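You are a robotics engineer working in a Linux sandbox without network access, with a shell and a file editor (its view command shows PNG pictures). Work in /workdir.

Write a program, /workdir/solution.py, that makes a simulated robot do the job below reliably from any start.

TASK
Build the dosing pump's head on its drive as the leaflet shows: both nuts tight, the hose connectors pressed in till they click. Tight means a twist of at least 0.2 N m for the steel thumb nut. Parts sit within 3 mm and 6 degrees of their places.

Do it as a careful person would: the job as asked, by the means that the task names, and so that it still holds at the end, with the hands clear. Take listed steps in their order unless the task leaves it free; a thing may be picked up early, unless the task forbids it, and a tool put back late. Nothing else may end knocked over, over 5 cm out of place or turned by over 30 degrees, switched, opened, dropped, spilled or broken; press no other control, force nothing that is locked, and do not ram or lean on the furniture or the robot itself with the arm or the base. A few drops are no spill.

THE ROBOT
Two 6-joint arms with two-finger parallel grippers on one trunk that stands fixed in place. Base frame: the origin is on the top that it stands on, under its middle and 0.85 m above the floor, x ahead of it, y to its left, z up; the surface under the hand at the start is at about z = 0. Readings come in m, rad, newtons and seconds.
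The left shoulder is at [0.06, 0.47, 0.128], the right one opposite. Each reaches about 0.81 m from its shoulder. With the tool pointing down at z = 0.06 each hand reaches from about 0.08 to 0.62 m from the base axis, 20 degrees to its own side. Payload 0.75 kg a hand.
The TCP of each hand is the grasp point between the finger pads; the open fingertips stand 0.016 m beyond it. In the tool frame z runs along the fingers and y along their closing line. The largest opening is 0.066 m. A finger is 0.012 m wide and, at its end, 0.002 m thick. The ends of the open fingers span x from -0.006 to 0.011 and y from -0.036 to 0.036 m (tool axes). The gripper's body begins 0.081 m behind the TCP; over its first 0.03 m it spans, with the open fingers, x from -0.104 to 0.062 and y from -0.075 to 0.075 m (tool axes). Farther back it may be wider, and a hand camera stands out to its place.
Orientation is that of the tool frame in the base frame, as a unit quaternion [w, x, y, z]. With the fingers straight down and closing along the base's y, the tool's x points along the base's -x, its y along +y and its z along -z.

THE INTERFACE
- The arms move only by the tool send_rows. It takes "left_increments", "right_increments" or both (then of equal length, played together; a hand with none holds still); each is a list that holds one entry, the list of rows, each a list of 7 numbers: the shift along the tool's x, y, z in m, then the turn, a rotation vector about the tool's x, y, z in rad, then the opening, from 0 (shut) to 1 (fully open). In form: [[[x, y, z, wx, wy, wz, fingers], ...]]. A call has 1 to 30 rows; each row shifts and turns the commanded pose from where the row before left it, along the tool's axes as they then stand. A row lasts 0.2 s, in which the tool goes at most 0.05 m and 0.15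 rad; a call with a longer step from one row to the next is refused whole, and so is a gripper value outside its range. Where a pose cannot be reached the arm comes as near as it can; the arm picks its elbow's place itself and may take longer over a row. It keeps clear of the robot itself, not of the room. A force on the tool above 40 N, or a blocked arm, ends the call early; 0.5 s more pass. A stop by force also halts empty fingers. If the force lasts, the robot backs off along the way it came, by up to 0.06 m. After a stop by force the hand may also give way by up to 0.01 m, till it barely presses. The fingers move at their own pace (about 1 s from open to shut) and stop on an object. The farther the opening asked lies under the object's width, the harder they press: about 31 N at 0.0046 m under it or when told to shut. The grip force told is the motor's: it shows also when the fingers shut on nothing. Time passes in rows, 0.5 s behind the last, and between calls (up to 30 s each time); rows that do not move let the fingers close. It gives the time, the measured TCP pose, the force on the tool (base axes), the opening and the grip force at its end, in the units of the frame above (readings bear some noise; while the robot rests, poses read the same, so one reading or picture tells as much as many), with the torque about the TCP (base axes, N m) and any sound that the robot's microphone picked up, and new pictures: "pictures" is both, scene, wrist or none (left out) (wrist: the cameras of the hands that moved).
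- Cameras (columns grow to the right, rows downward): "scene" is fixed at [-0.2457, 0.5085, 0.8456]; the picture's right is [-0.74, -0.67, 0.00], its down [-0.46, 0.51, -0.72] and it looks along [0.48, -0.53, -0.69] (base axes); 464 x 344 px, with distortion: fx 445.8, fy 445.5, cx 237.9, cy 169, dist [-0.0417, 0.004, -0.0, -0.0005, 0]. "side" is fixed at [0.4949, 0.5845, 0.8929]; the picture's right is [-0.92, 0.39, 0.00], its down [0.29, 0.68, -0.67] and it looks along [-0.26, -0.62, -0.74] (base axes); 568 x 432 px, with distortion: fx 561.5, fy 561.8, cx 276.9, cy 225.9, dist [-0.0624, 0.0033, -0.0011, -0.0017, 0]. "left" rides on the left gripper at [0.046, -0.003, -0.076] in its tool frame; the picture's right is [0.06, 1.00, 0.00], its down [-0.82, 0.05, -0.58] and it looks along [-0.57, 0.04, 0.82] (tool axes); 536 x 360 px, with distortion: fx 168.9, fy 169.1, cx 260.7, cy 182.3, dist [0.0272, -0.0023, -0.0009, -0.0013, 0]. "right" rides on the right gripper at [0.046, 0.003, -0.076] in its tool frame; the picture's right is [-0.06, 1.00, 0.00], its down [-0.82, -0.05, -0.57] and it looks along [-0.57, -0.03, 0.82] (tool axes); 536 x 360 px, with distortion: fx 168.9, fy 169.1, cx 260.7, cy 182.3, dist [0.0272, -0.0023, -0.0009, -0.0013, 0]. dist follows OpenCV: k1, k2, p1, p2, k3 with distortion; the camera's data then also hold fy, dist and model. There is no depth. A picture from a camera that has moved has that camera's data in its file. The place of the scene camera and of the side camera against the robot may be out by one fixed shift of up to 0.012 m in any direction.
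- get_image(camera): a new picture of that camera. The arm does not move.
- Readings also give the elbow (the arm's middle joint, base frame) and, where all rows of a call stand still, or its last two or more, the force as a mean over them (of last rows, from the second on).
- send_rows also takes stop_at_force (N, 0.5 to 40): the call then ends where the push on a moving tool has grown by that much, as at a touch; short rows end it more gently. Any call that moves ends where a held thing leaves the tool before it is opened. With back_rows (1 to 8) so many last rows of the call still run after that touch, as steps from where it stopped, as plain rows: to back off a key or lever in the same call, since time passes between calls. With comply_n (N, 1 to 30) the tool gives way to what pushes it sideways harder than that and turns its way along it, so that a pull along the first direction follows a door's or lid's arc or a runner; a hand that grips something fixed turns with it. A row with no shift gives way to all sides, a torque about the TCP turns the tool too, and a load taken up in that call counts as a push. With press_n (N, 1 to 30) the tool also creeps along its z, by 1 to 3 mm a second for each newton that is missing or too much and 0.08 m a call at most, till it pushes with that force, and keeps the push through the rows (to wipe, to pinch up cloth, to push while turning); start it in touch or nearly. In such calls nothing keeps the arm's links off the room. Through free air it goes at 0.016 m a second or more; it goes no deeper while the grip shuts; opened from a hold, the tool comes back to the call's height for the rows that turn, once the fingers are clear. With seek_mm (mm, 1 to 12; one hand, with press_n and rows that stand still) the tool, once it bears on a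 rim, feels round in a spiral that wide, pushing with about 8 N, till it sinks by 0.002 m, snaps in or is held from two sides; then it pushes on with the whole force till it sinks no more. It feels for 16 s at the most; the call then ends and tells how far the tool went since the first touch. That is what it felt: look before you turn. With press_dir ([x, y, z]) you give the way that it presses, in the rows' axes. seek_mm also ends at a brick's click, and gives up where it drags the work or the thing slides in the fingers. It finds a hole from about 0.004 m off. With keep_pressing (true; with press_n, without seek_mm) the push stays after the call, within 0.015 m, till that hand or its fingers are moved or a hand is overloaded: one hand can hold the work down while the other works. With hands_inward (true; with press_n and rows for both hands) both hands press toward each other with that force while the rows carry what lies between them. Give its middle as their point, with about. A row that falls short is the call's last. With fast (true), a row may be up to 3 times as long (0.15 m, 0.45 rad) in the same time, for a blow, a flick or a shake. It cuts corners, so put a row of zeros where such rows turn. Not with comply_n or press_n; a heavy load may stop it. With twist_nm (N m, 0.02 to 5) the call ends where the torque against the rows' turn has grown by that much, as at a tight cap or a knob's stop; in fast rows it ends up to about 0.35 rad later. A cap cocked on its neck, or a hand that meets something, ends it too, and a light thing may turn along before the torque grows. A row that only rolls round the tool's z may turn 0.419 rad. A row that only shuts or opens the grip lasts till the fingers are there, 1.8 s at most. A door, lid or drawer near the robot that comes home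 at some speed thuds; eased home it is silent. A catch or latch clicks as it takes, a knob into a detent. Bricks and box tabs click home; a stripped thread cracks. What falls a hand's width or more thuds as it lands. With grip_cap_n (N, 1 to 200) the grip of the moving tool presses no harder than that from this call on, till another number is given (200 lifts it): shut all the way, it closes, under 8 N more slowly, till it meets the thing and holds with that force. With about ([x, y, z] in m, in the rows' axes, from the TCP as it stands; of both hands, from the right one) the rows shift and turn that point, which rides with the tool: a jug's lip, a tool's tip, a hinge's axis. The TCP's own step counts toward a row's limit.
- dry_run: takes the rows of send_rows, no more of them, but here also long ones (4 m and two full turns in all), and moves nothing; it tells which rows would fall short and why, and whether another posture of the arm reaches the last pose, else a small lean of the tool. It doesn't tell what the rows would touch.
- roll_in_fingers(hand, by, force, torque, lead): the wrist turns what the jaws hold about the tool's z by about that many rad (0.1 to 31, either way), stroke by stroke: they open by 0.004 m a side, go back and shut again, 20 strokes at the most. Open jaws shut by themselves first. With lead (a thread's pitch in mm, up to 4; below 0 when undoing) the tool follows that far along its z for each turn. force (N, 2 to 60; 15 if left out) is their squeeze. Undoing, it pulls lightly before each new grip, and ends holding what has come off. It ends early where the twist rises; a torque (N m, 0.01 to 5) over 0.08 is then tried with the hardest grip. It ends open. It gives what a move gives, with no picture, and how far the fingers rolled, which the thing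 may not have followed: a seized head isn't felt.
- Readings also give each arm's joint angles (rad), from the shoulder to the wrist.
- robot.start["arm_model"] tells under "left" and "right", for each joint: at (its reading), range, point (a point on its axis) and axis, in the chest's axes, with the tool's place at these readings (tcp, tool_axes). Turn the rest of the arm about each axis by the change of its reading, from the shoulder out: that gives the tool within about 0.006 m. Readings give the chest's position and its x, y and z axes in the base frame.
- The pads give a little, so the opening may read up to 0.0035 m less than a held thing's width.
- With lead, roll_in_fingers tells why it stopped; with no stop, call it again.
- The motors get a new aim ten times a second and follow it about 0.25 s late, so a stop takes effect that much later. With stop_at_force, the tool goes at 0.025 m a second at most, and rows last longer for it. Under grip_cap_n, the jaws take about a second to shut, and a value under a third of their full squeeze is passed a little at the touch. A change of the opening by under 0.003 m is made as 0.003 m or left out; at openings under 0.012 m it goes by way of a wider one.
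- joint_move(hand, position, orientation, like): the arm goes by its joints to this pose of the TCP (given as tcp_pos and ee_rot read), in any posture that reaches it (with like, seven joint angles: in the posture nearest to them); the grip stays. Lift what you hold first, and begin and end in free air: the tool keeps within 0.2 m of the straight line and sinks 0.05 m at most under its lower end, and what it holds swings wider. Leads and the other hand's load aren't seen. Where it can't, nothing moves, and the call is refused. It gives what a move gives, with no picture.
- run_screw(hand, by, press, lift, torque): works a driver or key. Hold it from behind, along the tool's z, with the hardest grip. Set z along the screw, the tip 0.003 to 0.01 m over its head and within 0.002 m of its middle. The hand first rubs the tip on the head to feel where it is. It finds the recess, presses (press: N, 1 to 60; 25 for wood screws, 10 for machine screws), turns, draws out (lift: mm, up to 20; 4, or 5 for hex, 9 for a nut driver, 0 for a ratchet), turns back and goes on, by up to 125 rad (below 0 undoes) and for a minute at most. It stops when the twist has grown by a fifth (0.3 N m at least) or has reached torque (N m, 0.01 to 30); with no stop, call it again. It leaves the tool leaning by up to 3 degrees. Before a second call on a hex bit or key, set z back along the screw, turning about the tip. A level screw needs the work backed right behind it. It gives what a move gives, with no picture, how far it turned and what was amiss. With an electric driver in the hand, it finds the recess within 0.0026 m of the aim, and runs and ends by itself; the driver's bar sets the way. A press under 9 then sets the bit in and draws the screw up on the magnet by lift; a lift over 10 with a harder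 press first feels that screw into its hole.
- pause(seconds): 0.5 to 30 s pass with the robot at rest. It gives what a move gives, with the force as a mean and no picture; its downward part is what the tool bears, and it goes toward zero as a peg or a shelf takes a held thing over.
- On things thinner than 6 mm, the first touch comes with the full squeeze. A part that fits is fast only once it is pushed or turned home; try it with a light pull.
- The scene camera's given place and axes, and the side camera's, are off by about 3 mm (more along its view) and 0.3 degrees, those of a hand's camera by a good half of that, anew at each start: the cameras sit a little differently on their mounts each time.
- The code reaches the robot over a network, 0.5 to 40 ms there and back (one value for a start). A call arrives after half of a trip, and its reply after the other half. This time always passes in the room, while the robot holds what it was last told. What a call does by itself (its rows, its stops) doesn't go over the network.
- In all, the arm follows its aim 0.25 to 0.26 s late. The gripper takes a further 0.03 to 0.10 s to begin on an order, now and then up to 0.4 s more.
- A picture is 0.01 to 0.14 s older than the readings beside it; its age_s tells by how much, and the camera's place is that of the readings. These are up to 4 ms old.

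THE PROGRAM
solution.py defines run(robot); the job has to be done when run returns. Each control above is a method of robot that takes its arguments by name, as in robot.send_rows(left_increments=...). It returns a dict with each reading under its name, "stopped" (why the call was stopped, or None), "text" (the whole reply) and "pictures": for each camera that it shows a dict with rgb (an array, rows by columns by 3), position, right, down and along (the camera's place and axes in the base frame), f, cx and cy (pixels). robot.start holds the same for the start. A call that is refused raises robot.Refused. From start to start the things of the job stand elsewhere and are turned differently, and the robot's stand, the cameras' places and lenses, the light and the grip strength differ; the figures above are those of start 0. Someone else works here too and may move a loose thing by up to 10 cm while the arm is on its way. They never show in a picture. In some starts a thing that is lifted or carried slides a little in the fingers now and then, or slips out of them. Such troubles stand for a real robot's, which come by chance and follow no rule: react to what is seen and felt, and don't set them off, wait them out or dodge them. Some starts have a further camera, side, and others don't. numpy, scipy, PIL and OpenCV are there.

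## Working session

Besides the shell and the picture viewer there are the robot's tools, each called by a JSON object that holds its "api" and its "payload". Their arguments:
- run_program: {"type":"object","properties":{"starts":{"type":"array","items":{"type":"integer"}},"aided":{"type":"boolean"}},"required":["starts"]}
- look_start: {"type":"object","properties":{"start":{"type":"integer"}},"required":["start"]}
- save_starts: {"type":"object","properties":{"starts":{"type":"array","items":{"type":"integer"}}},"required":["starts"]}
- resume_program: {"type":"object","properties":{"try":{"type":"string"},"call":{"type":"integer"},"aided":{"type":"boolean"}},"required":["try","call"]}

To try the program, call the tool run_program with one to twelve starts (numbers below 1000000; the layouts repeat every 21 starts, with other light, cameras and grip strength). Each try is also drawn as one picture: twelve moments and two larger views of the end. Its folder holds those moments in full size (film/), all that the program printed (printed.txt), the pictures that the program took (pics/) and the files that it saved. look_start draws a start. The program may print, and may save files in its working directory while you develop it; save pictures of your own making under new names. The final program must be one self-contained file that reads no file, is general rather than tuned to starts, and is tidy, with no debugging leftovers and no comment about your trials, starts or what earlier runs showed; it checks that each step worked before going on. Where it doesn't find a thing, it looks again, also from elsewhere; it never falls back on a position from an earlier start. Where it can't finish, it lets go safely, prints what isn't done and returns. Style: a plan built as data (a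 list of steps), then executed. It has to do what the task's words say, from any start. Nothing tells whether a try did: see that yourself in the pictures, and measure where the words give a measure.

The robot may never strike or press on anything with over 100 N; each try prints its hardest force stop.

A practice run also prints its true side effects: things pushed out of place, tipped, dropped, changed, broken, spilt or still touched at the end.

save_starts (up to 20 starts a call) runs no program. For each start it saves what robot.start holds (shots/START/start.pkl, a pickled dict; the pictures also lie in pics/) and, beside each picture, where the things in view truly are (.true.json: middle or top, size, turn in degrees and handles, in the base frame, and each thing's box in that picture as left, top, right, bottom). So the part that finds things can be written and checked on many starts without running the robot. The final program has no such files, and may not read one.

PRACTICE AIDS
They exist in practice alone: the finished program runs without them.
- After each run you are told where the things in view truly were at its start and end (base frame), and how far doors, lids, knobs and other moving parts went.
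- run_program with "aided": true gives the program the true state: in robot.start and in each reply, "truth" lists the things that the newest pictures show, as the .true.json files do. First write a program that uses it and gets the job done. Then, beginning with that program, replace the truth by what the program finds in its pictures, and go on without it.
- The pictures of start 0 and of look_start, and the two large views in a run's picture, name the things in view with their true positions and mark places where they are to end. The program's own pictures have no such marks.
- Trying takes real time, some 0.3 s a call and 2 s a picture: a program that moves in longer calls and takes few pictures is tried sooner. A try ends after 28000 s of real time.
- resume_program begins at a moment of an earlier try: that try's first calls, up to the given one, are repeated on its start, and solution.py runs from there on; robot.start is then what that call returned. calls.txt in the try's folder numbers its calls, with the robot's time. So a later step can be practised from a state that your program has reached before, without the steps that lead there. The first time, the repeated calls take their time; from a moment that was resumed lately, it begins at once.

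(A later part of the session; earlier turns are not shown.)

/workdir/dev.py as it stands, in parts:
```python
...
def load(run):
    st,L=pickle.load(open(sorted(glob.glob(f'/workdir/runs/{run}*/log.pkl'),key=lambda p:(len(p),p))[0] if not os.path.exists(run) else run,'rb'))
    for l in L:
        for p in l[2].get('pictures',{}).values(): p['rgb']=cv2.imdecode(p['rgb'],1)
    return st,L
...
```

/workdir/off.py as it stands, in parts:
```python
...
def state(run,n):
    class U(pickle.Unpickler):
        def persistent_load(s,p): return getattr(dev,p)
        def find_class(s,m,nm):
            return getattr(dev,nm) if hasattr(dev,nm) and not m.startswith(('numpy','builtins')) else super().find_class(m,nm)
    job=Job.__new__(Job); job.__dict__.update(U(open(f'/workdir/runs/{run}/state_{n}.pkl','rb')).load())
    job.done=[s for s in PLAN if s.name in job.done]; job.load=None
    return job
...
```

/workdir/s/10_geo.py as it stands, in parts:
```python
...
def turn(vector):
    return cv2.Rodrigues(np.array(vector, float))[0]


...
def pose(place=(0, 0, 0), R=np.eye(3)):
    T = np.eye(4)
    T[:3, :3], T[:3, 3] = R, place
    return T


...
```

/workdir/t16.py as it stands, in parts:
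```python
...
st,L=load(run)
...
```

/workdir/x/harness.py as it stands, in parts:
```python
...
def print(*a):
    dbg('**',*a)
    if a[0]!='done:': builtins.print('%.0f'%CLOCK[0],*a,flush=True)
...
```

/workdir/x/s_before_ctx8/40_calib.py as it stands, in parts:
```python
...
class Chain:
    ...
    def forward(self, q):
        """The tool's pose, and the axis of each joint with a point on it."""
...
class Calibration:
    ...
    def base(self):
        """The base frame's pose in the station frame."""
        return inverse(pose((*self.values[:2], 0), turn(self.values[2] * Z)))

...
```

```bash
cd /workdir && cat s/50_arm.py s/60_plan.py
```

```text
# ------------------------------------------------------------------------------------ motion

ROW_SHIFT, ROW_TURN = 45.0, 0.135      # what a row covers at full speed
FRICTION = np.array([3.7, 9.6, 8.0, 3.3, 3.9, 3.7]) * 1e-3      # lag at which a joint begins to turn
WAIST_LIMIT = 1.33                     # turned farther inward, the arm would meet the robot's body
STIFFNESS = np.array([45, 265, 230, 40, 60, 7]) * 1e3           # N mm per rad of lag


class Arm:
    """One arm. Its joints rest short of their aims by friction and weight: the lag. Each move
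    adds the lag that is to be expected, and corrects that figure by where the joints came to rest."""

    def __init__(self, robot, hand, calibration):
        self.robot, self.hand, self.calibration = robot, hand, calibration
        self.chain = calibration.chains[hand]
        self.handedness = np.sign(self.chain.axes[5] @ self.chain.home[:3, 2])
        self.reply = robot.start
        self.lag = self._play(self.q)[0]
        self.asked_opening = min(self.opening, FULL_OPENING)

    def reading(self, name):
        return self.reply[f'{self.hand}_{name}']

    @property
    def q(self):
        return np.array(self.reading('joint angles'))[JOINTS]

    @property
    def opening(self):
        return 1000 * self.reading('opening')

    @property
    def tool(self):
        return self.tool_at(self.q)

    def tool_at(self, q):
        return self.calibration.links(self.hand, q)[0]

    def solve(self, goal, near=None, margin=.1):
        """Joint readings that reach the goal with some margin left in every joint, or None."""
        q = self.calibration.readings(self.hand, goal, near)
        if q is None or (q < self.chain.limits[:, 0] + margin).any() or (q > self.chain.limits[:, 1] - margin).any():
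            return None
        return q if q[0] < WAIST_LIMIT - .4 * margin and q[2] > .28 + margin and q[4] > .1 + margin else None

    def _play(self, q):
        """The middle and the half width of the band in which each joint's lag lies."""
        lever = self.chain.levers(q)
        middle = np.array([0, 1 - 40 * lever[1], -8.3, -100 * lever[3], -90 * lever[4], 0]) * 1e-3
        return middle, FRICTION + np.array([0, .03 * (lever[1] - .35), 0, 0, 0, 0])

    def line(self, goal, speed=ROW_SHIFT, start=None):
        """The joint readings, row by row, of a straight move."""
        q = self.q if start is None else start
        T, path = self.tool_at(q), []
        twist = twist_to(T, goal)
        count = int(np.ceil(max(length(twist[:3]) / speed, length(twist[3:]) / ROW_TURN, 1)))
        for share in np.arange(1, count + 1) / count:
            q = self.calibration.readings(self.hand, nudged(T, share * twist), q)
            if q is None:
                raise Failed('a pose is out of reach')
            path.append(q)
        return path

    def sweep(self, goal, start=None):
        """The joint readings, row by row, of a move on which the joints turn together."""
        start = self.q if start is None else start
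        shares = np.linspace(0, 1, 9)
        poses = [self.chain.forward(start + share * (goal - start))[0] for share in shares]
        twists = [twist_to(a, b) for a, b in zip(poses, poses[1:])]
        rows = np.cumsum([0] + [max(length(t[:3]) / ROW_SHIFT, length(t[3:]) / ROW_TURN, 1e-6) for t in twists])
        marks = np.linspace(0, rows[-1], int(np.ceil(rows[-1])) + 1)[1:]
        return [start + share * (goal - start) for share in np.interp(marks, rows, shares)]

    def follow(self, path, opening=None, touching=False):
        """Runs along the path and comes gently to rest; touching says that something may hold it up."""
        if opening is not None:
            self.asked_opening = opening
        last = path[-1] - ([self.q] + path)[-2]
        if abs(last).max() > .02:
            path = path[:-1] + [path[-1] - .4 * last, path[-1] - .1 * last, path[-1]]
        else:
            path = path + path[-1:]
        start = q = self.q
        middle, band = self._play(q)
        side = np.clip((self.lag - middle) / band, -1, 1)
        aims = [q + self.lag]
        for goal in path:
            side = np.clip(side + (goal - q) / 5e-4, -1, 1)
            middle, band = self._play(goal)
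            aims.append(goal + middle + side * band)
            q = goal
        rows = self._rows([self.chain.forward(aim)[0] for aim in aims])
        for first in range(0, len(rows), 30):
            self.send(rows[first:first + 30])
        self.lag = aims[-1] - self.q
        if not touching:
            if self.reading('force')[2] > 22:
                raise Failed(f'the {self.hand} hand has come down on something')
            slid = (abs(self.q - start) > 4e-3) & (abs(side) == 1)
            usual = np.where(slid, middle + side * band, np.clip(self.lag, middle - band, middle + band))
            self.lag += .7 * (usual - self.lag)

    def _rows(self, aims):
        rows = []
        for a, b in zip(aims, aims[1:]):
            twist = twist_to(a, b)
            count = int(np.ceil(max(length(twist[:3]) / 49.5, length(twist[3:]) / .149, 1)))
            for share in np.arange(count) / count:
                axes = nudged(a, share * twist)[:3, :3]
                rows.append([*(twist[:3] @ axes / count / 1000), *(twist[3:] @ axes / count)])
        return rows

    def send(self, rows, **options):
        grip = float(np.clip(self.asked_opening / FULL_OPENING, 0, 1))
        rows = [[float(value) for value in row] + [grip] for row in rows]
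        try:
            self.reply = self.robot.send_rows(**{self.hand + '_increments': [rows]}, pictures='none', **options)
        except self.robot.Refused as refusal:
            raise Failed(f'a move of the {self.hand} arm was refused ({refusal})') from refusal
        if self.reply['stopped'] or 'out of reach' in self.reply['text']:
            self.lag = np.zeros(6)
            if not (options and 'torque' in str(self.reply['stopped'])):
                raise Failed(f'the {self.hand} arm was stopped ({self.reply["stopped"] or "out of reach"})')

    def go(self, goal, speed=ROW_SHIFT, **options):
        self.follow(self.line(goal, speed), **options)

    def press(self, goal, force):
        """Aims the joints so that the fingertips, if they are held up at the goal, push straight down."""
        q = self.line(goal)[-1]
        T, axes, points = self.chain.forward(q)
        torques = -force * joint_twists(axes, points, T[:3, 3] + 15 * T[:3, 2])[2]
        aims = np.linspace(self.q + self.lag, q + self._play(q)[0] + torques / STIFFNESS, 4 if force > 3 else 2)
        self.send(self._rows([self.chain.forward(aim)[0] for aim in aims]) + [[0] * 6] * 2 * (force > 3))
        self.lag = aims[-1] - self.q

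    @property
    def spin(self):
        """How far the wrist is rolled about the tool's z."""
        return self.handedness * self.q[5]

    def rolled(self, goal, spin):
        """The goal pose, turned about the tool's z until the wrist has this spin."""
        q = self.calibration.readings(self.hand, goal)
        if q is None:
            raise Failed('a pose is out of reach')
        return self.tool_at(np.r_[q[:5], self.handedness * spin])

    def roll(self, by, step, **options):
        """Rolls the wrist alone about the tool's z, in 28 rows at most, and tells how far it went."""
        start = self.q
        amount = by + np.sign(by) * FRICTION[5] - self.handedness * self.lag[5]
        count = max(int(np.ceil(abs(amount) / step)), 1)
        self.send([[0, 0, 0, 0, 0, amount / count]] * min(count, 28) + [[0] * 6] * 2, **options)
        if not self.reply['stopped']:
            self.lag += start - self.q
            self.lag[5] += self.handedness * amount * min(28 / count, 1)
        return self.handedness * (self.q[5] - start[5])

    def set_fingers(self, opening):
        self.asked_opening = opening
        self.send([[0] * 6])

    def shoot(self):
        return Shot(self.hand, self.robot.get_image(camera=self.hand)['pictures'][self.hand], self.q, self.opening)


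# ---------------------------------------------------------------------------------- planning

FINGER_END, PAD_MIDDLE, PAD_HALF_WIDTH = 18.0, 1.0, 6.0     # in the tool frame
SIGHT = np.array([-.44, 0, .9])                             # from the camera to the pads
APPROACH = 32.0                 # the straight stretch before a grip
HOVER = 24.0                    # the straight stretch before a carried part meets its seat
STEEPEST = 52 * DEG             # the most that the tool leans
EASY, HANDLING = 7.0, 4.0       # costs: of a transfer that leaves nothing to wish, and of gripping once more
ANY_YAW = range(0, 360, 15)
OTHER_END = pose(R=turn(np.pi * Y))


@dataclass(eq=False)
class Part:
    kind: str
    T: np.ndarray
    merit: float = 1.0      # how well it was seen

    @property
    def shape(self):
        return SHAPES[self.kind]

    @property
    def body(self):
        return self.shape, self.T

    @property
    def place(self):
        return self.T[:3, 3]

    @property
    def tilt(self):
        return angle(self.T[:3, 2], Z)

    @property
    def lying(self):
        return self.kind in ROUND and .4 < self.tilt < np.pi - .4


@dataclass(frozen=True)
class Handle:
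    """Where a kind of part is held."""
    centre: tuple       # in the part's frame
    width: float
    dip: float          # how far the fingers' ends may reach below the centre
    play: float         # room beside each finger as it comes down
    yaws: tuple         # of the tool about the part's axis, in degrees
    tilts: tuple        # of the tool about its closing line, either way, in degrees

    @property
    def opening(self):
        return self.width + 2 * self.play


ROUND = ('roller', 'nut', 'connector')
ROUND_TILTS = (0, 7, 15, 30, 42, 45, 48, 60, 75, 82, 90, 98, 105, 120, 132, 135, 138)
HANDLES = {'rotor': Handle((0, 0, 0), 56, 3, 5, ANY_YAW, (0, 12, 24)),
           'disc': Handle((0, 0, 0), 56, 3, 5, ANY_YAW, (0, 12, 24)),
           'roller': Handle((0, 0, 0), 16, 5, 4.5, ANY_YAW, ROUND_TILTS),
           'nut': Handle((0, 0, 2), 25.4, 7, 4.5, ANY_YAW, ROUND_TILTS),
           'cassette': Handle((44, 0, 49), 12, 7, 6, (90, 270), (0, 12, 22, 28, 35)),
           'cover': Handle((0, 0, 19), 18.2, 8, 6, ANY_YAW, (0, 12, 22, 30)),
           'connector': Handle((0, 0, -2), 13.6, 3, 4.5, ANY_YAW, ROUND_TILTS)}
LYING_HANDLES = HANDLES | {'connector': replace(HANDLES['connector'], dip=5)}
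# A round part that lies can also be held by its two ends; yaws and tilts then count from the upright.
END_HANDLES = {kind: Handle((0, 0, 0), width, 5, 4, (90, 270), (0, 10, 20, 30))
               for kind, width in zip(ROUND, (17, 16, 36))}
# Grips for cramped places: by how much the pads are set off sideways and upward, and what that costs.
CRAMPED = [(-3, 0, 3), (3, 0, 3), (0, 3, 3)]


@dataclass(eq=False)
class Seat:
    """A place to which a part can be taken."""
    poses: list             # in which the part may sit there
    depth: float = 0.0      # how far above the seat the part begins to engage
    drop: float = 0.0       # how far above the seat it is let go, to slide down by itself
    lean: float = STEEPEST  # the most that the tool may lean there
    holder: object = None   # the shape against which the part is lined up

    def holds(self, part):
        """Whether the part is engaged here."""
        off = part.place - self.poses[0][:3, 3]
        return length(off[:2]) < 2.5 and -9 < off[2] < self.depth + 2


def turned_poses(kind, T, yaws):
    """T turned about the upright by each of the yaws; a roller may also stand on its other end."""
    ends = (np.eye(4), OTHER_END) if kind == 'roller' else (np.eye(4),)
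    return [nudged(T, np.r_[0, 0, 0, yaw * DEG * Z]) @ end for end in ends for yaw in yaws]


@dataclass
class Transfer:
    """A way to carry a part to a seat in one grip."""
    arm: Arm
    handle: Handle
    grip: np.ndarray        # the tool's pose in the part's frame
    seat: Seat
    goal: np.ndarray        # the part's pose on the seat
    cost: float


@cache
def hand_points(opening):
    """Points on the hand in the tool frame, and the room that each of them needs."""
    def block(low, high, step):
        grid = np.array(list(product(*(np.linspace(a, b, int((b - a) / step) + 2) for a, b in zip(low, high)))))
        return grid[(np.isclose(grid, low) | np.isclose(grid, high)).any(1)]

    finger = []
    for back in (0, 4, 8, 13, 18, 24, 31, 39, 47, 55, 63, 74, 86):
        share = min(back / 63, 1)
        finger.append(block((-5 - 23 * share, opening / 2 + 8 * share, FINGER_END - back),
                            (7 + 25 * share, opening / 2 + 3 + 29 * share, FINGER_END - back), 4 + 6 * share))
    finger = np.unique(np.vstack(finger), axis=0)
    points = np.vstack([finger, finger * [1, -1, 1],
                        block((-25, -75, -106), (25, 75, -81), 14),         # rail
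                        block((25, -14, -100), (62, 14, -66), 12),          # camera
                        block((-104, -22, -145), (-25, 22, -98), 16),       # bracket
                        block((-35, -32, -215), (35, 32, -106), 24)])       # motors
    return points, np.interp(FINGER_END - points[:, 2], (0, 20, 100), (.8, 2, 5))


def room_shape():
    """The furniture round the work, in the base frame."""
    s = Shape()
    s.box((228, -1000, 0), (590, -535, 170))                # instrument
    s.box((130, 335, 0), (620, 600, 115))                   # glassware
    s.box((440, 335, 0), (620, 600, 185))
    s.post((0, 0), 52, 0, 600)                              # pole
    for y in (-470, 470):                                   # the arms' feet
        s.post((60, y), 110, 0, 20)
        s.post((60, y), 68, 0, 180)
    return s


def table_shape():
    s = Shape()
    s.box((-1200, -1200, -100), (1200, 1200, 0))
    return s


def leaflet_shape():
    """The leaning sheet: x runs along its foot, y up the sheet and z out of its face."""
    s = Shape()
    s.border(rectangle(210, 148.5, y=148.5), 0, Z, None, 'bright', [30, 20], trim=6, outward=1e-3)
    s.box((-214, -4, -100), (214, 300, 0))
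    return s


ROOM, TABLE, LEAFLET = room_shape(), table_shape(), leaflet_shape()
LEANING_BACK = turn(27 * DEG * Y) @ np.array([[0, 0, -1], [-1, 0, 0], [0, 1, 0]])


def gaps(points, needed, bodies, far=20.0):
    """For each body, the least room that the points have beyond what they need."""
    least = np.full(len(bodies), far)
    for i, (shape, T) in enumerate(bodies):
        local, reach = apply(inverse(T), points), (far + needed)[:, None]
        near = ((local > shape.bounds[0] - reach) & (local < shape.bounds[1] + reach)).all(1)
        if near.any():
            least[i] = min(far, (shape.distance(local[near]) - needed[near]).min())
    return least


def clearances(arm, q, opening, bodies, load=np.zeros((0, 3))):
    """The room to spare between each body and the arm at readings q, with its load's points."""
    tool, _, joints = arm.calibration.links(arm.hand, q)
    points, needed = hand_points(round(opening))
    points = np.vstack([apply(tool, np.vstack([points, load])), np.linspace(joints[2], joints[4], 8)])
    return gaps(points, np.r_[needed, np.zeros(len(load)), np.full(8, 45)], bodies)


def posture_cost(q):
    """Grows as the arm nears a stretched elbow, a straight wrist or the end of the wrist's roll."""
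    return 8 * max(.7 - q[2], 0) + 4 * max(.6 - q[4], 0) + 3 * max(abs(q[5]) - 2.3, 0) + .2 * abs(q[5]) + .3 * abs(q[3])


def levelled(T):
    """The pose of a round part, turned about its own axis so that its y is level."""
    z = T[:3, 2]
    y = unit(np.cross(Z, z))
    return pose(T[:3, 3], straightened([np.cross(y, z), y, z]))


def grips(part):
    """Handles, poses of the tool in the part's frame and their costs; the cheapest come first."""
    side, found = (LYING_HANDLES if part.lying else HANDLES)[part.kind], []
    ways = [(side, (0, 180) if part.lying else side.yaws, np.eye(3), 0)]
    if part.lying:
        ways.append((END_HANDLES[part.kind], END_HANDLES[part.kind].yaws, turn(-np.pi / 2 * Y), 2))
    for handle, yaws, frame, fee in ways:
        for tilt, yaw in product({*handle.tilts, *np.negative(handle.tilts)}, yaws):
            R = frame @ facing(yaw * DEG, tilt * DEG)
            axes = part.T[:3, :3] @ R
            lean, standing = angle(axes[:, 2], -Z), abs(wrap(tilt * DEG, np.pi))
            if lean > STEEPEST or abs(axes[2, 1]) > .35:
                continue
            slant = max(standing * (standing < STEEPEST), lean * part.lying)    # of the fingers against the ground
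            end_on = part.lying and abs(R[2] @ SIGHT) > .87                     # as the camera would see it
            for aside, up, cost in [(0, 0, 0)] + CRAMPED * bool(part.kind in ROUND and handle is side and lean < .55):
                beyond = (handle.dip - up - PAD_HALF_WIDTH * np.sin(slant)) / np.cos(slant)
                place = handle.centre - R @ [PAD_MIDDLE + aside, 0, FINGER_END - beyond]
                found.append((handle, pose(place, R), fee + cost + end_on + slant / (15 * DEG)))
    return sorted(found, key=lambda grip: grip[2])


def stops(kind, lying):
    """Seats on the board at which a part can be set down to be gripped anew."""
    if kind == 'connector' and not lying:
        return [Seat(turned_poses(kind, pose((*hole, BLOCK_TOP + 8.3)), ANY_YAW), depth=10, drop=1.5,
                     holder=Group([(BLOCK, np.eye(4))]))
                for hole in BLOCK_HOLES]
    rest = next(rest for rest in RESTS[kind] if rest.tilt == 90 * lying)
    spots = [pose((x, y, BOARD_TOP + rest.height), rest.axes(0))
             for y in (-135, 135, -190, 190, -245, 245) for x in (-10, -70, 50)]
    if lying or kind == 'cassette':
        return [Seat(turned_poses(kind, spot, [yaw])) for spot in spots for yaw in range(0, 360, 45)]
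    return [Seat(turned_poses(kind, spot, range(0, 360, 30))) for spot in spots]


class Planner:
    """Finds grips and routes for one part among the other bodies."""

    def __init__(self, arms, bodies):
        self.arms, self.bodies, self.known, self.grips = arms, bodies, {}, cache(grips)
        self.floors = np.array([shape in (TABLE, BOARD, BLOCK) for shape, _ in bodies])

    def stance(self, arm, tool, away, opening):
        """The cost of taking up the tool pose from a place that is shifted by away; infinite if it can't be."""
        key = (arm.hand, opening, *np.round(tool[:3, 3], 1), *np.round(np.r_[tool[:3, :3].ravel(), away], 2))
            self.known[key] = np.inf
            q = arm.solve(tool)
            outer = None if q is None else arm.solve(shifted(tool, away), q)
            if outer is not None and (inner := clearances(arm, q, opening, self.bodies)).min() >= 0:
                way = min(clearances(arm, p, opening, self.bodies).min() for p in ((q + outer) / 2, outer))
                room = min((inner + 6 * self.floors).min(), way)
                if room >= 0:
                    self.known[key] = max(posture_cost(q), posture_cost(outer)) + 12 / (2 + room)

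    def direct(self, part, seat):
        """The cheapest route of one transfer, or None."""
        best, bound, goals = None, np.inf, np.array(seat.poses)
        for (handle, grip, cost), arm in product(self.grips(part), self.arms):
            if cost + 1 >= bound:
                break
            up = goals[:, 2] @ grip
            fitting = (up[:, 2] < -np.cos(seat.lean)) & (abs(up[:, 1]) < .1)
            if not fitting.any():
                continue
            pick = part.T @ grip
            cost += self.stance(arm, pick, -APPROACH * pick[:3, 2], handle.opening)
            for goal in goals[fitting & (cost < bound)]:
                put = shifted(goal, seat.drop * Z) @ grip
                total = cost + .2 * angle(pick[:3, 0], put[:3, 0])
                if total < bound:
                    total += self.stance(arm, put, (seat.depth - seat.drop + HOVER) * Z, handle.opening)
                    if total < bound + 1:
                        best, bound = Transfer(arm, handle, grip, seat, goal, total), total - 1
        return best and [best]

    def is_free(self, kind, seat):
        points = apply(seat.poses[0], np.vstack([SHAPES[kind].skin, HANDLES[kind].centre]))
        room = gaps(points, np.zeros(len(points)), self.bodies)
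        return room[~self.floors].min() > 12 and room.min() > -1 - seat.depth

    def by_way_of(self, part, seats, onward):
        """Up to three routes that lead to one of the seats, and from there on as onward plans them."""
        firsts = (self.direct(part, seat) for seat in seats if self.is_free(part.kind, seat))
        routes = (first + rest for first in firsts if first and (rest := onward(Part(part.kind, first[0].goal))))
        return list(islice(routes, 3))

    def route(self, part, seat):
        """The cheapest transfers that take the part to the seat: at once, or stood up, or first laid anew."""
        def cheapest(routes):
            return min(filter(None, routes), key=route_cost, default=None)

        def stood(part):
            return cheapest(self.by_way_of(part, stops(part.kind, False), lambda part: self.direct(part, seat)))

        if part.lying:
            part.T = levelled(part.T)
        best = self.direct(part, seat)
        if route_cost(best) > EASY + HANDLING:
            best = cheapest([best, stood(part)])
        if part.kind in ROUND and route_cost(best) > 2.5 * (EASY + HANDLING):
            best = cheapest([best, *self.by_way_of(part, stops(part.kind, True), stood)])
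        return best


def route_cost(route):
    return sum(transfer.cost + HANDLING for transfer in route) if route else np.inf


def plan_travel(arm, goal, opening, bodies, load):
    """A path to the goal's posture that goes as high as it must to keep clear."""
    def raised(q, height):
        while arm.tool_at(q)[2, 3] < height and q[1] > -1.2:
            q = q - [0, .04, 0, 0, -.03 * (q[4] < 1.9), 0]
        return q

    def room(postures):
        return min(clearances(arm, q, opening, bodies, load).min() for q in postures)

    start, options = arm.q, []
    wanted = min(16, room([start, goal]) - 2)
    for height in (0, 90, 130, 170, 210, 250, 300):
        up, over = raised(start, height), raised(goal, height)
        path = [q for a, b in ((start, up), (up, over), (over, goal)) if a is not b for q in arm.sweep(b, a)]
        options.append((room(a + share * (b - a) for a, b in zip([start] + path, path) for share in (.5, 1)), path))
        if options[-1][0] >= wanted:
            return path
    spare, path = max(options, key=lambda option: option[0])
    if spare < min(wanted, 2):
        raise Failed('there is no clear way for the hand')
    return path
```

```bash
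cd /workdir && cat v.sh t16.py t17.py t15.py off.py; ls runs | tail -20; ls runs/026_start51 | head -30
```

```text
#!/bin/bash
# v.sh run from to : compact dbg lines between two call numbers
awk -v a=$2 -v b=$3 '{n=substr($1,2)+0; if(n>=a&&n<=b)print}' runs/$1/dbg.txt | grep -v "settle\|survey\|leaflet\|== state\|MISSED" | sed -E 's/np.float64\(([0-9.]+)\)/\1/g; s/\.0([],])/\1/g; s/ +/ /g; s/\[ /[/g; s/; the commanded.*//; s/vis-read \[[^]]*\]//; s/holder ([0-9.]+\/[0-9]+) \[[^]]*\] [-0-9.]+/h\1/' | cut -c1-${4:-200}
from dev import *
run,a,b=sys.argv[1],int(sys.argv[2]),int(sys.argv[3]); h=sys.argv[4] if len(sys.argv)>4 else 'right'
st,L=load(run)
for i in range(a-1,b):
    n,k,r,_=L[i]
    if n!='send_rows': print(i+1,n); continue
    if h+'_increments' not in k: print(i+1,'other'); continue
    R=np.array(k[h+'_increments'][0]); t=[l for l in r['text'].split('\n') if l and not l.startswith(('left_','right_','chest','clock','pictures','truth'))]
    print(i+1,'%.0f'%r['clock'],len(R),(R[:,:3].sum(0)*1000).round(1),R[:,3:6].sum(0).round(2),'g%.0f'%(R[-1,6]*66),'->',(np.array(r[h+'_tcp_pos'])*1000).round(1),'q5 %.2f'%r[h+'_joint angles'][6],'o%.1f'%(r[h+'_opening']*1000),'F',r[h+'_force'],'T',r[h+'_wrist_torque'],' '.join(t)[:60])
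from dev import *
run,a,b=sys.argv[1],int(sys.argv[2]),int(sys.argv[3]); names=sys.argv[4:]
st,L=load(run); last=None
for i in range(a-1,b):
    t=L[i][2].get('truth')
    if not t: continue
    t=t['things'] if isinstance(t,dict) else t
    s=' | '.join('%s %s %s/%s'%(x['name'][-5:],(np.array(x['centre'])*1000).round().astype(int),x['yaw'],x.get('tilt')) for x in t if any(n in x['name'] for n in names) and (x['centre'][2]>.06 or 'low' in names))
    if s!=last: print(i+1,s)
    last=s
"""t15.py run:idx[,idx..] ... -> v/a.png crops"""
from dev import *
import dev
opt={a.split('=')[0]:eval(a.split('=')[1]) for a in sys.argv[1:] if '=' in a}
crop=opt.get('crop',(170,150,370,330)); s=opt.get('s',2.2); ims=[]
for a in sys.argv[1:]:
    if '=' in a: continue
    run,idx=a.split(':'); st,L=load(run)
    for i in map(int,idx.split(',')):
        while not L[i-1][2].get('pictures'): i-=1
        im=list(L[i-1][2]['pictures'].values())[0]['rgb'][::-1,::-1,::-1]
        if crop: im=im[crop[1]:crop[3],crop[0]:crop[2]]
        im=cv2.resize(im,None,fx=s,fy=s,interpolation=cv2.INTER_CUBIC); cv2.putText(im,f'{run[-7:]} {i}',(4,14),0,.5,(0,255,255),1); ims.append(im)
sheet(ims,'v/a.png',opt.get('cols',3),1,rot=False)
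"""offline access to a run: job state + views"""
from dev import *
import dev
def state(run,n):
    class U(pickle.Unpickler):
        def persistent_load(s,p): return getattr(dev,p)
        def find_class(s,m,nm):
            return getattr(dev,nm) if hasattr(dev,nm) and not m.startswith(('numpy','builtins')) else super().find_class(m,nm)
    job=Job.__new__(Job); job.__dict__.update(U(open(f'/workdir/runs/{run}/state_{n}.pkl','rb')).load())
    job.done=[s for s in PLAN if s.name in job.done]; job.load=None
    return job
def shot_at(L,i):
    while not L[i-1][2].get('pictures'): i-=1
    h=L[i-1][1]['camera']; j=i-1
    while L[j][0]=='get_image': j-=1
    r=L[j][2]; return Shot(h,L[i-1][2]['pictures'][h],np.array(r[h+'_joint angles'])[JOINTS],1000*r[h+'_opening']),L[i-1][2].get('truth')
def things(t): return t['things'] if isinstance(t,dict) else t
def frame(st):
    d=[t for t in things(st['truth']) if t['name']=='pump drive'][0]; yaw=(d['yaw']+90)*DEG
    return inverse(pose(np.r_[d['centre'][:2],0]*1000+5*turn(yaw*Z)[:,0],turn(yaw*Z)))
024_start36
024_start38
024_start39
024_start41
025_start22
025_start29
025_start34
025_start39
026_start42
026_start44
026_start45
026_start46
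026_start47
026_start48
026_start49
026_start51
026_start53
026_start56
026_start58
026_start60
calls.txt
dbg.txt
film
film.png
log.pkl
pics
printed.txt
solution.py
state_0.pkl
state_1.pkl
state_2.pkl
state_3.pkl
state_4.pkl
```

```bash
cd /workdir && cat runs/026_start51/printed.txt | cut -c1-200 | head -30; ./v.sh 026_start51 0 110 220 | head -70
```

```text
87 setback: the right arm was stopped (stopped in row 8 (right hand): the force on the tool passed its limit at 42 N (the readings are from after the stop); the commanded pose is now the measured one)
154 setback: the right arm was stopped (stopped in row 16 (right hand): the force on the tool passed its limit at 40 N (the readings are from after the stop); the commanded pose is now the measured on
224 setback: the right arm was stopped (stopped in row 3 (right hand): the force on the tool passed its limit at 40 N (the readings are from after the stop); the commanded pose is now the measured one
291 setback: the right arm was stopped (stopped in row 3 (right hand): the force on the tool passed its limit at 40 N (the readings are from after the stop); the commanded pose is now the measured one
294 given up: the right arm was stopped (stopped in row 3 (right hand): the force on the tool passed its limit at 40 N (the readings are from after the stop); the commanded pose is now the measured on
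294 not done: roller 4 on its pin
294 not done: disc on the pins
294 not done: cassette on the studs
294 not done: cover on the studs
294 not done: nut 1 on its stud
294 not done: nut 1 tight
294 not done: nut 2 on its stud
294 not done: nut 2 tight
294 not done: connector 1 pressed in
294 not done: connector 2 pressed in
sim 297 real 656 in calls 261 pictures 70 cpu 225
[1 0] station 0.84 [325.1 -99.9 11.3] []
[31 31] drive h0.94/279
[31 31] on seat rotor 0.05/262@75.4 0.05/261@79.3 0.04/267@83.4 0.05/267@87.5 0.07/265@91.3 [0.1 0.1 75.4] 0.14
[31 31] on seat connector 0.01/106@28.8 0.02/106@32.0 0.01/108@36.1 [-95. -235.3 28.8] 0.02
[31 31] on seat connector 0.03/53@28.5 0.02/68@32.1 0.02/68@36.6 [-95. -279.4 28.5] 0.02
[31 31] found 0.0 cassette 0.78@[73, 207, 8]/1
[31 31] found 0.0 cover 0.83@[-79, 147, 8]/0
[31 31] found 0.0 rotor 0.83@[157, -277, 4]/0
[31 31] found 0.0 disc 0.98@[59, -161, 13]/0
[31 31] found 0.0 connector 0.78@[-96, 58, 15]/90 0.75@[-141, -122, 15]/90
[31 31] found 0.0 roller 0.97@[-28, -137, 17]/0 0.97@[57, -106, 16]/0 0.90@[137, -48, 8]/0 0.85@[157, -216, 9]/0
[31 31] found 0.0 nut 0.86@[-168, -39, 8]/0 0.77@[-107, 12, 16]/0
[31 31] == route rotor on the shaft [156.6 -277.1 4.2] [('right', 4.3, [0, 0, 75], 0)]
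[33 64] refit 1.0 0.78/109 0.66/111 0.55/111 0.42/108 [0.4 0.8 -0.3] [-0.2 0.1 0.7]
[35 66] refit 1.0 0.71/108 [-0.4 0.6 -0.2] [-0. 0.3 0.1]
[35 66] grip miss [2.4 -3.3 0.5] [-0.2 -0.3 -0.2] TRUE-est [-0.7 -1.4 0.9] tilt 0/1
[37 66] refit 1.0 0.79/111 [-0.2 -0. -0.2] [0.1 0.1 0.5]
[37 66] grip miss [-1.6 1.6 -0.2] [0.1 0.2 0.6] TRUE-est [-0.6 -1.4 1.1] tilt 0/1
[38 68] gripped 54.5 33.0
[40 69] load 1.0 fit 0.72/103 [-0.3 -0.2 -0.1] [0.4 0.5 2.2] at [157.8 -277.5 31.1] TRUE-est [-1.1 -1.7 1.5] tilt 0/2
[42 73] load 0.95 h0.97/60 fit 0.62/105 [-0.2 0. 0.2] [0.1 0.9 -0.1] at [-3.8 1.7 125.1] TRUE-est [-0.4 -0.9 0.5] tilt 1/1
[44 74] load 0.93 h0.94/61 fit 0.63/104 [-0.1 -0.1 0.1] [0.3 0.6 0.4] at [2. -1.3 117.6] TRUE-est [-0.9 -0.7 -0. ] tilt 2/0
[46 75] load 0.94 h0.93/64 fit 0.60/104 [-0.1 -0.1 0.1] [0.1 1.1 0.3] at [-1.4 1.2 117. ] TRUE-est [-0.8 -1.2 -0.4] tilt 2/1
[48 76] load 0.93 h0.93/65 fit 0.63/104 [-0. -0.2 0.1] [0.1 1.1 -0.1] at [0.1 -0.7 116.9] TRUE-est [-1. -0.4 -0.3] tilt 2/0
[50 78] load 0.93 h0.92/73 fit 0.64/103 [0.1 0.1 0.4] [0.7 -0.2 0.8] at [-0. -0.1 106.8] TRUE-est [0.3 -0.8 -0.2] tilt 2/1
[50 78] tap (0, 0) sunk 6.61 off [-0. -0.1] [0.3, 0.6, 2.6]
[52 80] load 0.86 h0.86/77 fit 0.61/82 [0. -0. 0.2] [0.6 0.7 0.7] at [-0.2 0.2 76.5] TRUE-est [0. -0.3 0.1] tilt 1/1
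[56 83] on seat rotor 0.60/93@74.7 0.60/93@74.9 0.52/93@84.0 0.51/93@86.9 0.37/94@90.1 [-0.1 -0. 74.7] 0.2
[56 83] rotor h0.60/92 1.85
[56 83] ** done: rotor on the shaft
[56 83] == route roller 1 on its pin [-28. -137.1 16.7] [('right', 2.7, [20, 1, 88], 0)]
[57 87] !! stops so far: 1, the hardest at 42 N | stopped in row 8 (right hand): the force on the tool passed its limit at 42 N (the readings are from after the 
[57 87] ** setback: the right arm was stopped (stopped in row 8 (right hand): the force on the tool passed its limit at 42 N (the readings are from after the stop)
[90 121] drive h0.07/317
[90 121] on pin 28 0.0
[90 121] on seat connector 0.01/53@28.3 0.02/67@32.3 0.02/67@36.2 [-95. -235.4 28.3] 0.01
[90 121] on seat connector 0.00/49@28.3 0.00/64@32.3 0.01/66@36.4 [-95. -279.4 28.3] 0.0
[90 121] found 0.0 cassette 0.84@[74, 208, 7]/1
[90 121] found 0.0 cover 0.63@[-79, 149, 8]/0
[90 121] found 0.0 disc 0.97@[64, -183, 12]/0
[90 121] found 0.0 connector 0.86@[-96, 62, 15]/90 0.72@[-142, -121, 15]/90
[90 121] found 0.0 roller 0.97@[-28, -137, 17]/0 0.88@[158, -216, 8]/0 0.73@[37, -160, 16]/0
[90 121] found 0.0 nut 0.65@[-107, 13, 15]/0 0.57@[-168, -38, 8]/0
[90 121] found 70.0 cover
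[90 121] found 70.0 nut 0.48@[28, -39, 78]/0 0.46@[-84, 71, 83]/90
[90 121] found 79.8 cover
[90 121] found 79.8 nut 0.43@[74, -47, 88]/180 0.41@[58, -13, 88]/180
[90 121] == route roller 2 on its pin [36.7 -160.3 16.4] [('right', 6.8, [-1, 20, 88], 15)]
[91 154] !! stops so far: 2, the hardest at 42 N | stopped in row 16 (right hand): the force on the tool passed its limit at 40 N (the readings are from after the
[91 154] ** setback: the right arm was stopped (stopped in row 16 (right hand): the force on the tool passed its limit at 40 N (the readings are from after the stop)
```

View /workdir/runs/026_start51/film.png

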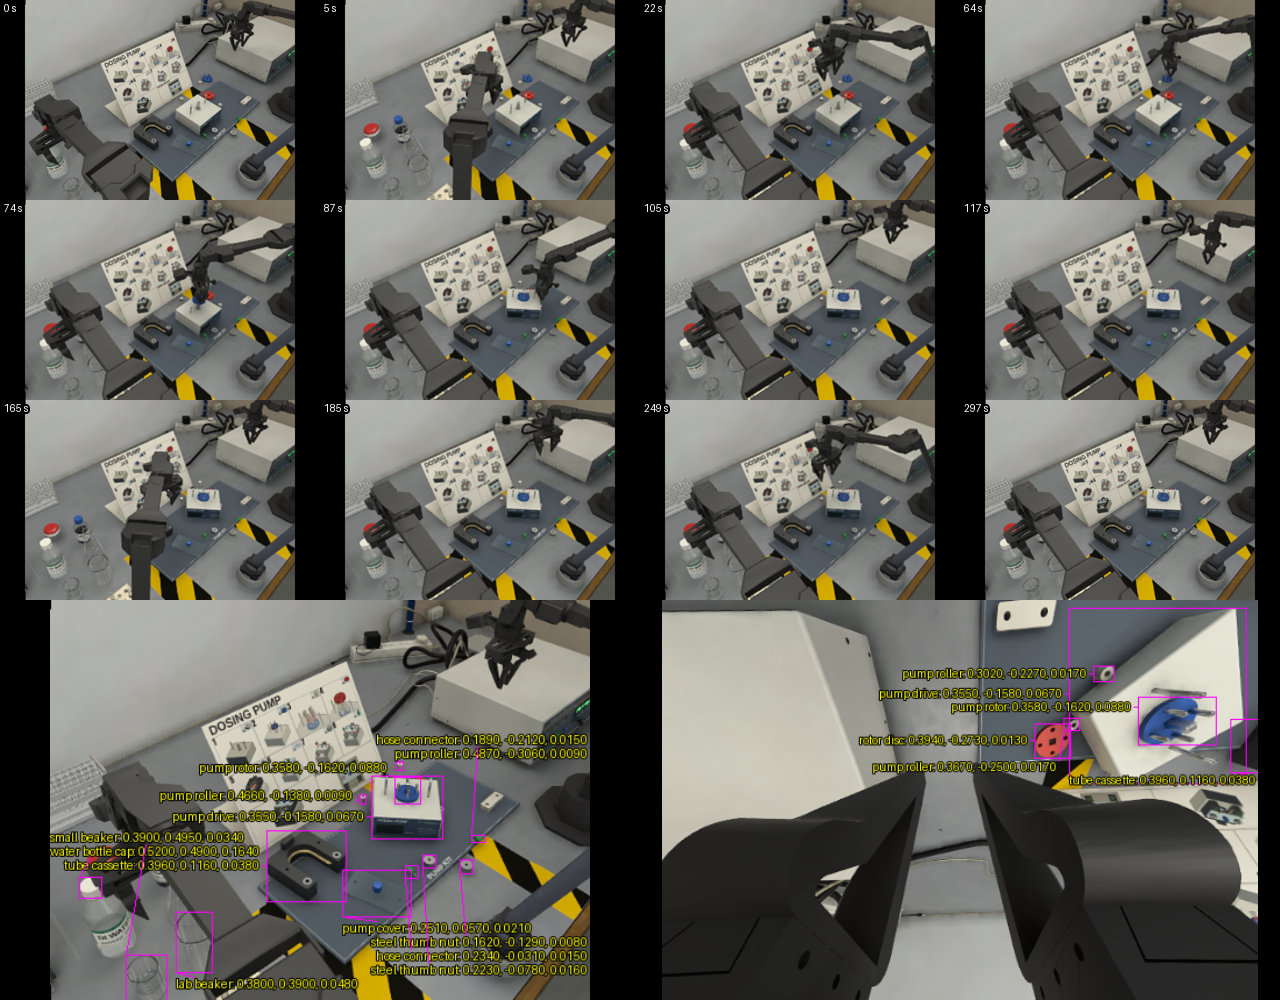

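```bash
cd /workdir && python3 t16.py 026_start51 52 59; cat > /tmp/a.py <<'E'
import sys; sys.path.insert(0,'/workdir')
from off import *
run='026_start51'; st,L=load(run); job=state(run,1)
arm=job.arms['right']
np.set_printoptions(precision=2,suppress=True,linewidth=200)
print(arm.q, arm.tool, arm.lag)
R=np.array(L[56][1]['right_increments'][0]); 
T=arm.chain.forward(arm.q+arm.lag)[0]
for r in R:
    T=T@pose(r[:3]*1000,turn(r[3:6]))
    print((r[:3]*1000).round(1), r[3:6], r[6]*66, (job.calibration.base@T)[:3,3], (job.calibration.base@T)[:3,2],(job.calibration.base@T)[:3,1])
E
python3 /tmp/a.py
```

```text
52 get_image
53 80 1 [-1.6  1.1 -9.4] [ 0.   -0.02  0.  ] g0 -> [334.2 -92.8  91.6] q5 0.12 o54.5 F [-1.5, -2.6, -4.3] T [0.15, -0.21, -0.01] right joints allow a turn about the tool's z of: [2.793, -3.
54 82 1 [0. 0. 0.] [0. 0. 0.] g66 -> [334.3 -92.8  91.7] q5 0.12 o66.0 F [-1.1, -1.0, -1.0] T [0.17, -0.09, -0.04] right joints allow a turn about the tool's z of: [2.793, -3.
55 83 5 [ -1.2  -1.2 -49.1] [-0.   -0.02  0.01] g66 -> [335.1 -92.4 134.3] q5 0.13 o66.0 F [0.3, 1.0, -4.9] T [0.16, -0.12, 0.03] right joints allow a turn about the tool's z of: [2.793, -3.
56 get_image
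57 87 8 [107.9 -95.9  88.5] [0.04 0.04 0.55] g25 -> [ 303.8 -233.1   75.5] q5 0.52 o25.1 F [0.7, -0.7, 3.8] T [0.32, -0.09, 0.02] right joints allow a turn about the tool's z of: [2.443, -3.
58 88 1 [-3.1  1.4 -6.5] [-0.01 -0.02  0.  ] g25 -> [ 303.8 -233.2   75.6] q5 0.52 o25.3 F [-2.3, -3.2, -4.7] T [0.19, -0.14, 0.03] right joints allow a turn about the tool's z of: [2.443, -3.
59 88 1 [0. 0. 0.] [0. 0. 0.] g25 -> [ 303.9 -233.1   75.8] q5 0.52 o25.3 F [-1.3, -1.8, -4.3] T [0.2, -0.14, 0.03] right joints allow a turn about the tool's z of: [2.443, -3.
[ 0.95  0.41  1.32 -0.02  1.43  0.13] [[ -0.68  -0.73  -0.01   1.36]
 [ -0.73   0.68   0.02   1.47]
 [ -0.01   0.02  -1.   135.14]
 [  0.     0.     0.     1.  ]] [ 0.   -0.03 -0.01 -0.    0.    0.  ]
[ 23.7 -20.    8.2] [0.01 0.01 0.12] 25.0 [  3.05 -34.95 144.64] [ 0.04  0.   -1.  ] [-0.64  0.76 -0.02]
[ 22.5 -18.8   6. ] [ 0.   -0.    0.11] 25.0 [ -1.82 -63.77 138.32] [ 0.04  0.   -1.  ] [-0.56  0.83 -0.02]
[ 23.1 -20.1   7.6] [ 0.   -0.    0.11] 25.0 [ -9.45 -93.33 130.35] [ 0.05 -0.   -1.  ] [-0.46  0.89 -0.02]
[ 23.5 -21.6   9.2] [ 0.   -0.    0.11] 25.0 [ -19.85 -123.35  120.72] [ 0.05 -0.   -1.  ] [-0.36  0.93 -0.02]
[ 23.7 -23.   10.7] [ 0.   -0.    0.11] 25.0 [ -33.   -153.5   109.45] [ 0.05 -0.01 -1.  ] [-0.26  0.97 -0.02]
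[-5.2  4.6 30.3] [ 0.02  0.03 -0.  ] 25.0 [ -27.67 -147.89   79.35] [ 0.03 -0.03 -1.  ] [-0.26  0.96 -0.04]
[-2.7  2.2 12.3] [ 0.    0.01 -0.  ] 25.0 [ -25.34 -145.4    67.01] [ 0.02 -0.04 -1.  ] [-0.26  0.96 -0.04]
[-0.8  0.7  4.1] [ 0.  0. -0.] 25.0 [ -24.63 -144.64   62.85] [ 0.02 -0.04 -1.  ] [-0.27  0.96 -0.04]
```

```bash
cd /workdir && grep -n "!!\|== route cass\|done: disc" runs/026_start42/dbg.txt | cut -c1-170; echo; grep -n "!!\|== route cass\|done: disc\|done: cass" runs/026_start47/dbg.txt | cut -c1-170; echo;  grep -n "!!\|== route cass\|done: disc\|done: cass" runs/026_start53/dbg.txt | cut -c1-170; cat s/65_find.py | sed -n 1,70p
```

```text
137:[187 213] ** done: disc on the pins
139:[187 213] == route cassette on the studs [ 34.9 200.4   8. ] [('right', np.float64(5.2), [0.0, 0.0, 70.0], 35)]
147:[197 223]    !! stops so far: 1, the hardest at 40 N | stopped in row 5 (right hand): the force on the tool passed its limit at 40 N (the readings are from after the 
163:[234 263] == route cassette on the studs [ 36.2 201.8   7.7] [('right', np.float64(5.4), [0.0, 0.0, 70.0], 35)]
169:[242 303]    !! stops so far: 2, the hardest at 40 N | stopped in row 5 (right hand): the force on the tool passed its limit at 40 N (the readings are from after the 
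185:[279 343] == route cassette on the studs [  9.8 212.4   7.9] [('right', np.float64(5.2), [0.0, 0.0, 70.0], 35)]
193:[289 383]    !! stops so far: 3, the hardest at 40 N | stopped in row 3 (right hand): the force on the tool passed its limit at 40 N (the readings are from after the 
209:[326 423] == route cassette on the studs [  9.4 212.6   7.6] [('right', np.float64(5.2), [0.0, 0.0, 70.0], 35)]
223:[342 467]    !! stops so far: 4, the hardest at 40 N | stopped in row 4 (right hand): the force on the tool passed its limit at 40 N (the readings are from after the 

148:[207 239] ** done: disc on the pins
150:[207 239] == route cassette on the studs [ 64.  201.1   8.1] [('right', np.float64(5.1), [0.0, 0.0, 70.0], 35)]
158:[217 249]    !! stops so far: 1, the hardest at 40 N | stopped in row 3 (right hand): the force on the tool passed its limit at 40 N (the readings are from after the 
174:[254 287] == route cassette on the studs [ 65.7 204.2   8. ] [('right', np.float64(5.1), [0.0, 0.0, 70.0], 35)]
186:[268 329]    !! stops so far: 2, the hardest at 40 N | stopped in row 4 (right hand): the force on the tool passed its limit at 40 N (the readings are from after the 
202:[305 368] == route cassette on the studs [ 63.9 204.3   7.6] [('right', np.float64(5.1), [0.0, 0.0, 70.0], 35)]
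208:[313 407]    !! stops so far: 3, the hardest at 40 N | stopped in row 4 (right hand): the force on the tool passed its limit at 40 N (the readings are from after the 
224:[350 446] == route cassette on the studs [ 65.3 206.9   7.9] [('right', np.float64(5.1), [0.0, 0.0, 70.0], 35)]
242:[377 498] ** done: cassette on the studs
297:[484 633]    !! stops so far: 3, the hardest at 40 N | stopped in row 21 (right hand): the torque grew by the amount asked; the commanded pose is now the measured one
375:[655 812]    !! stops so far: 3, the hardest at 40 N | stopped in row 23 (right hand): the torque grew by the amount asked; the commanded pose is now the measured one
445:[765 942]    !! heard: snap | stops so far: 3, the hardest at 40 N
493:[836 1022]    !! heard: snap | stops so far: 3, the hardest at 40 N

130:[175 183] ** done: disc on the pins
132:[175 183] == route cassette on the studs [ 34.6 200.    8.3] [('right', np.float64(5.2), [0.0, 0.0, 70.0], 35)]
140:[185 193]    !! stops so far: 1, the hardest at 40 N | stopped in row 4 (right hand): the force on the tool passed its limit at 40 N (the readings are from after the 
156:[222 232] == route cassette on the studs [ 37.1 202.3   7.8] [('left', np.float64(5.3), [0.0, 0.0, 70.0], 35)]
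174:[250 287] ** done: cassette on the studs
232:[362 427]    !! stops so far: 1, the hardest at 40 N | stopped in row 22 (right hand): the torque grew by the amount asked; the commanded pose is now the measured one
281:[470 562]    !! stops so far: 1, the hardest at 40 N | stopped in row 22 (right hand): the torque grew by the amount asked; the commanded pose is now the measured one


# ------------------------------------------------------------------------------------ search

def peaks(score, size, count):
    """Rows and columns of the highest local maxima."""
    rows, columns = np.nonzero((score == maximum_filter(score, size)) & (score > 0))
    order = np.argsort(-score[rows, columns])[:count]
    return rows[order], columns[order]


def find_station(picture):
    """The station's pose in the base frame, from a fixed camera: its drive is a bright square on a dark board."""
    view = View(picture, stated_pose(picture))
    grid = np.stack(np.meshgrid(np.arange(0, 700, 5.), np.arange(-500, 500, 5.), [DRIVE_TOP]), -1)[:, :, 0]
    light = view.colours(view.project(grid)).mean(2)
    rows, columns = peaks(cv2.blur(light, (27, 27)) - cv2.blur(light, (55, 55)), 15, 6)
    fits = [fit_shape(STATION, pose((x + 5, y, 0), turn(yaw * Z)), [view], spread([20, 20, 4], [.004, .004, .1]),
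                      (12, 8, 5, 3, 2))
            for x, y, _ in grid[rows, columns] for yaw in (0, -.12, .12)]
    return max(fits, key=lambda fit: fit.score * min(fit.count, 120))


def find_drive(views):
    """The pose of the drive, wherever it has been pushed to on the board."""
    fits = [fit_shape(DRIVE, pose((x, y, 0), turn(yaw * Z)), views, spread([15, 15, .3], [.002, .002, .15]), (13, 8, 4, 2))
            for x, y, yaw in product(range(-75, 76, 25), range(-100, 101, 25), (-.25, 0, .25))]
    return max(fits, key=lambda fit: fit.score ** 2 * fit.count)


def find_leaflet(views):
    """The pose of the leaflet, which leans back behind the board."""
    fits = [fit_shape(LEAFLET, pose((x, y, 0), LEANING_BACK), views, spread([20, 20, 2], [.01, .03, .04]), (12, 8, 5, 3))
            for x, y in product(range(115, 240, 30), range(-40, 160, 40))]
    return max(fits, key=lambda fit: fit.score ** 2 * fit.count)


@dataclass(frozen=True)
class Rest:
    """A way in which a kind of part can lie."""
    tilt: float         # of its axis, in degrees
    height: float       # of its origin over what it lies on
    yaws: range         # that look different, in degrees

    def axes(self, yaw):
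        return turn(yaw * DEG * Z) @ turn(self.tilt * DEG * Y)


RESTS = {'cassette': [Rest(0, 0, range(0, 360, 5))],
         'cover': [Rest(0, 0, range(0, 180, 6))],
         'rotor': [Rest(0, 4.4, range(0, 90, 15))],
         'disc': [Rest(0, 4.4, range(0, 90, 15))],
         'connector': [Rest(90, 6.8, range(0, 360, 15))],
         'roller': [Rest(0, 8.5, range(1)), Rest(90, 8, range(0, 180, 20))],
         'nut': [Rest(0, 8, range(1)), Rest(180, 8, range(1)), Rest(90, 12.6, range(0, 360, 20)),
                 Rest(37, 10.5, range(0, 360, 30))]}
LEVELS = {'cassette': 42, 'cover': 11, 'rotor': 11, 'disc': 11, 'connector': 11, 'roller': 16, 'nut': 16}
# Turns of a part after which it looks much the same from afar.
LOOKALIKES = {'nut': [OTHER_END, shifted(OTHER_END, 4 * Z)], 'connector': [shifted(OTHER_END, -4 * Z)],
              **dict.fromkeys(('rotor', 'disc'), [pose(R=turn(yaw * DEG * Z)) for yaw in (-22, 22, 45)])}
WORK_AREA = (-330, -460), (220, 420)
SURE = .66      # a fit with this score is no chance likeness


def ground(place):
    """The height of the board or the table there."""
    return BOARD_TOP * ((place[:2] > BOARD_LOW).all() and (place[:2] < BOARD_HIGH).all())


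class EdgeMap:
```

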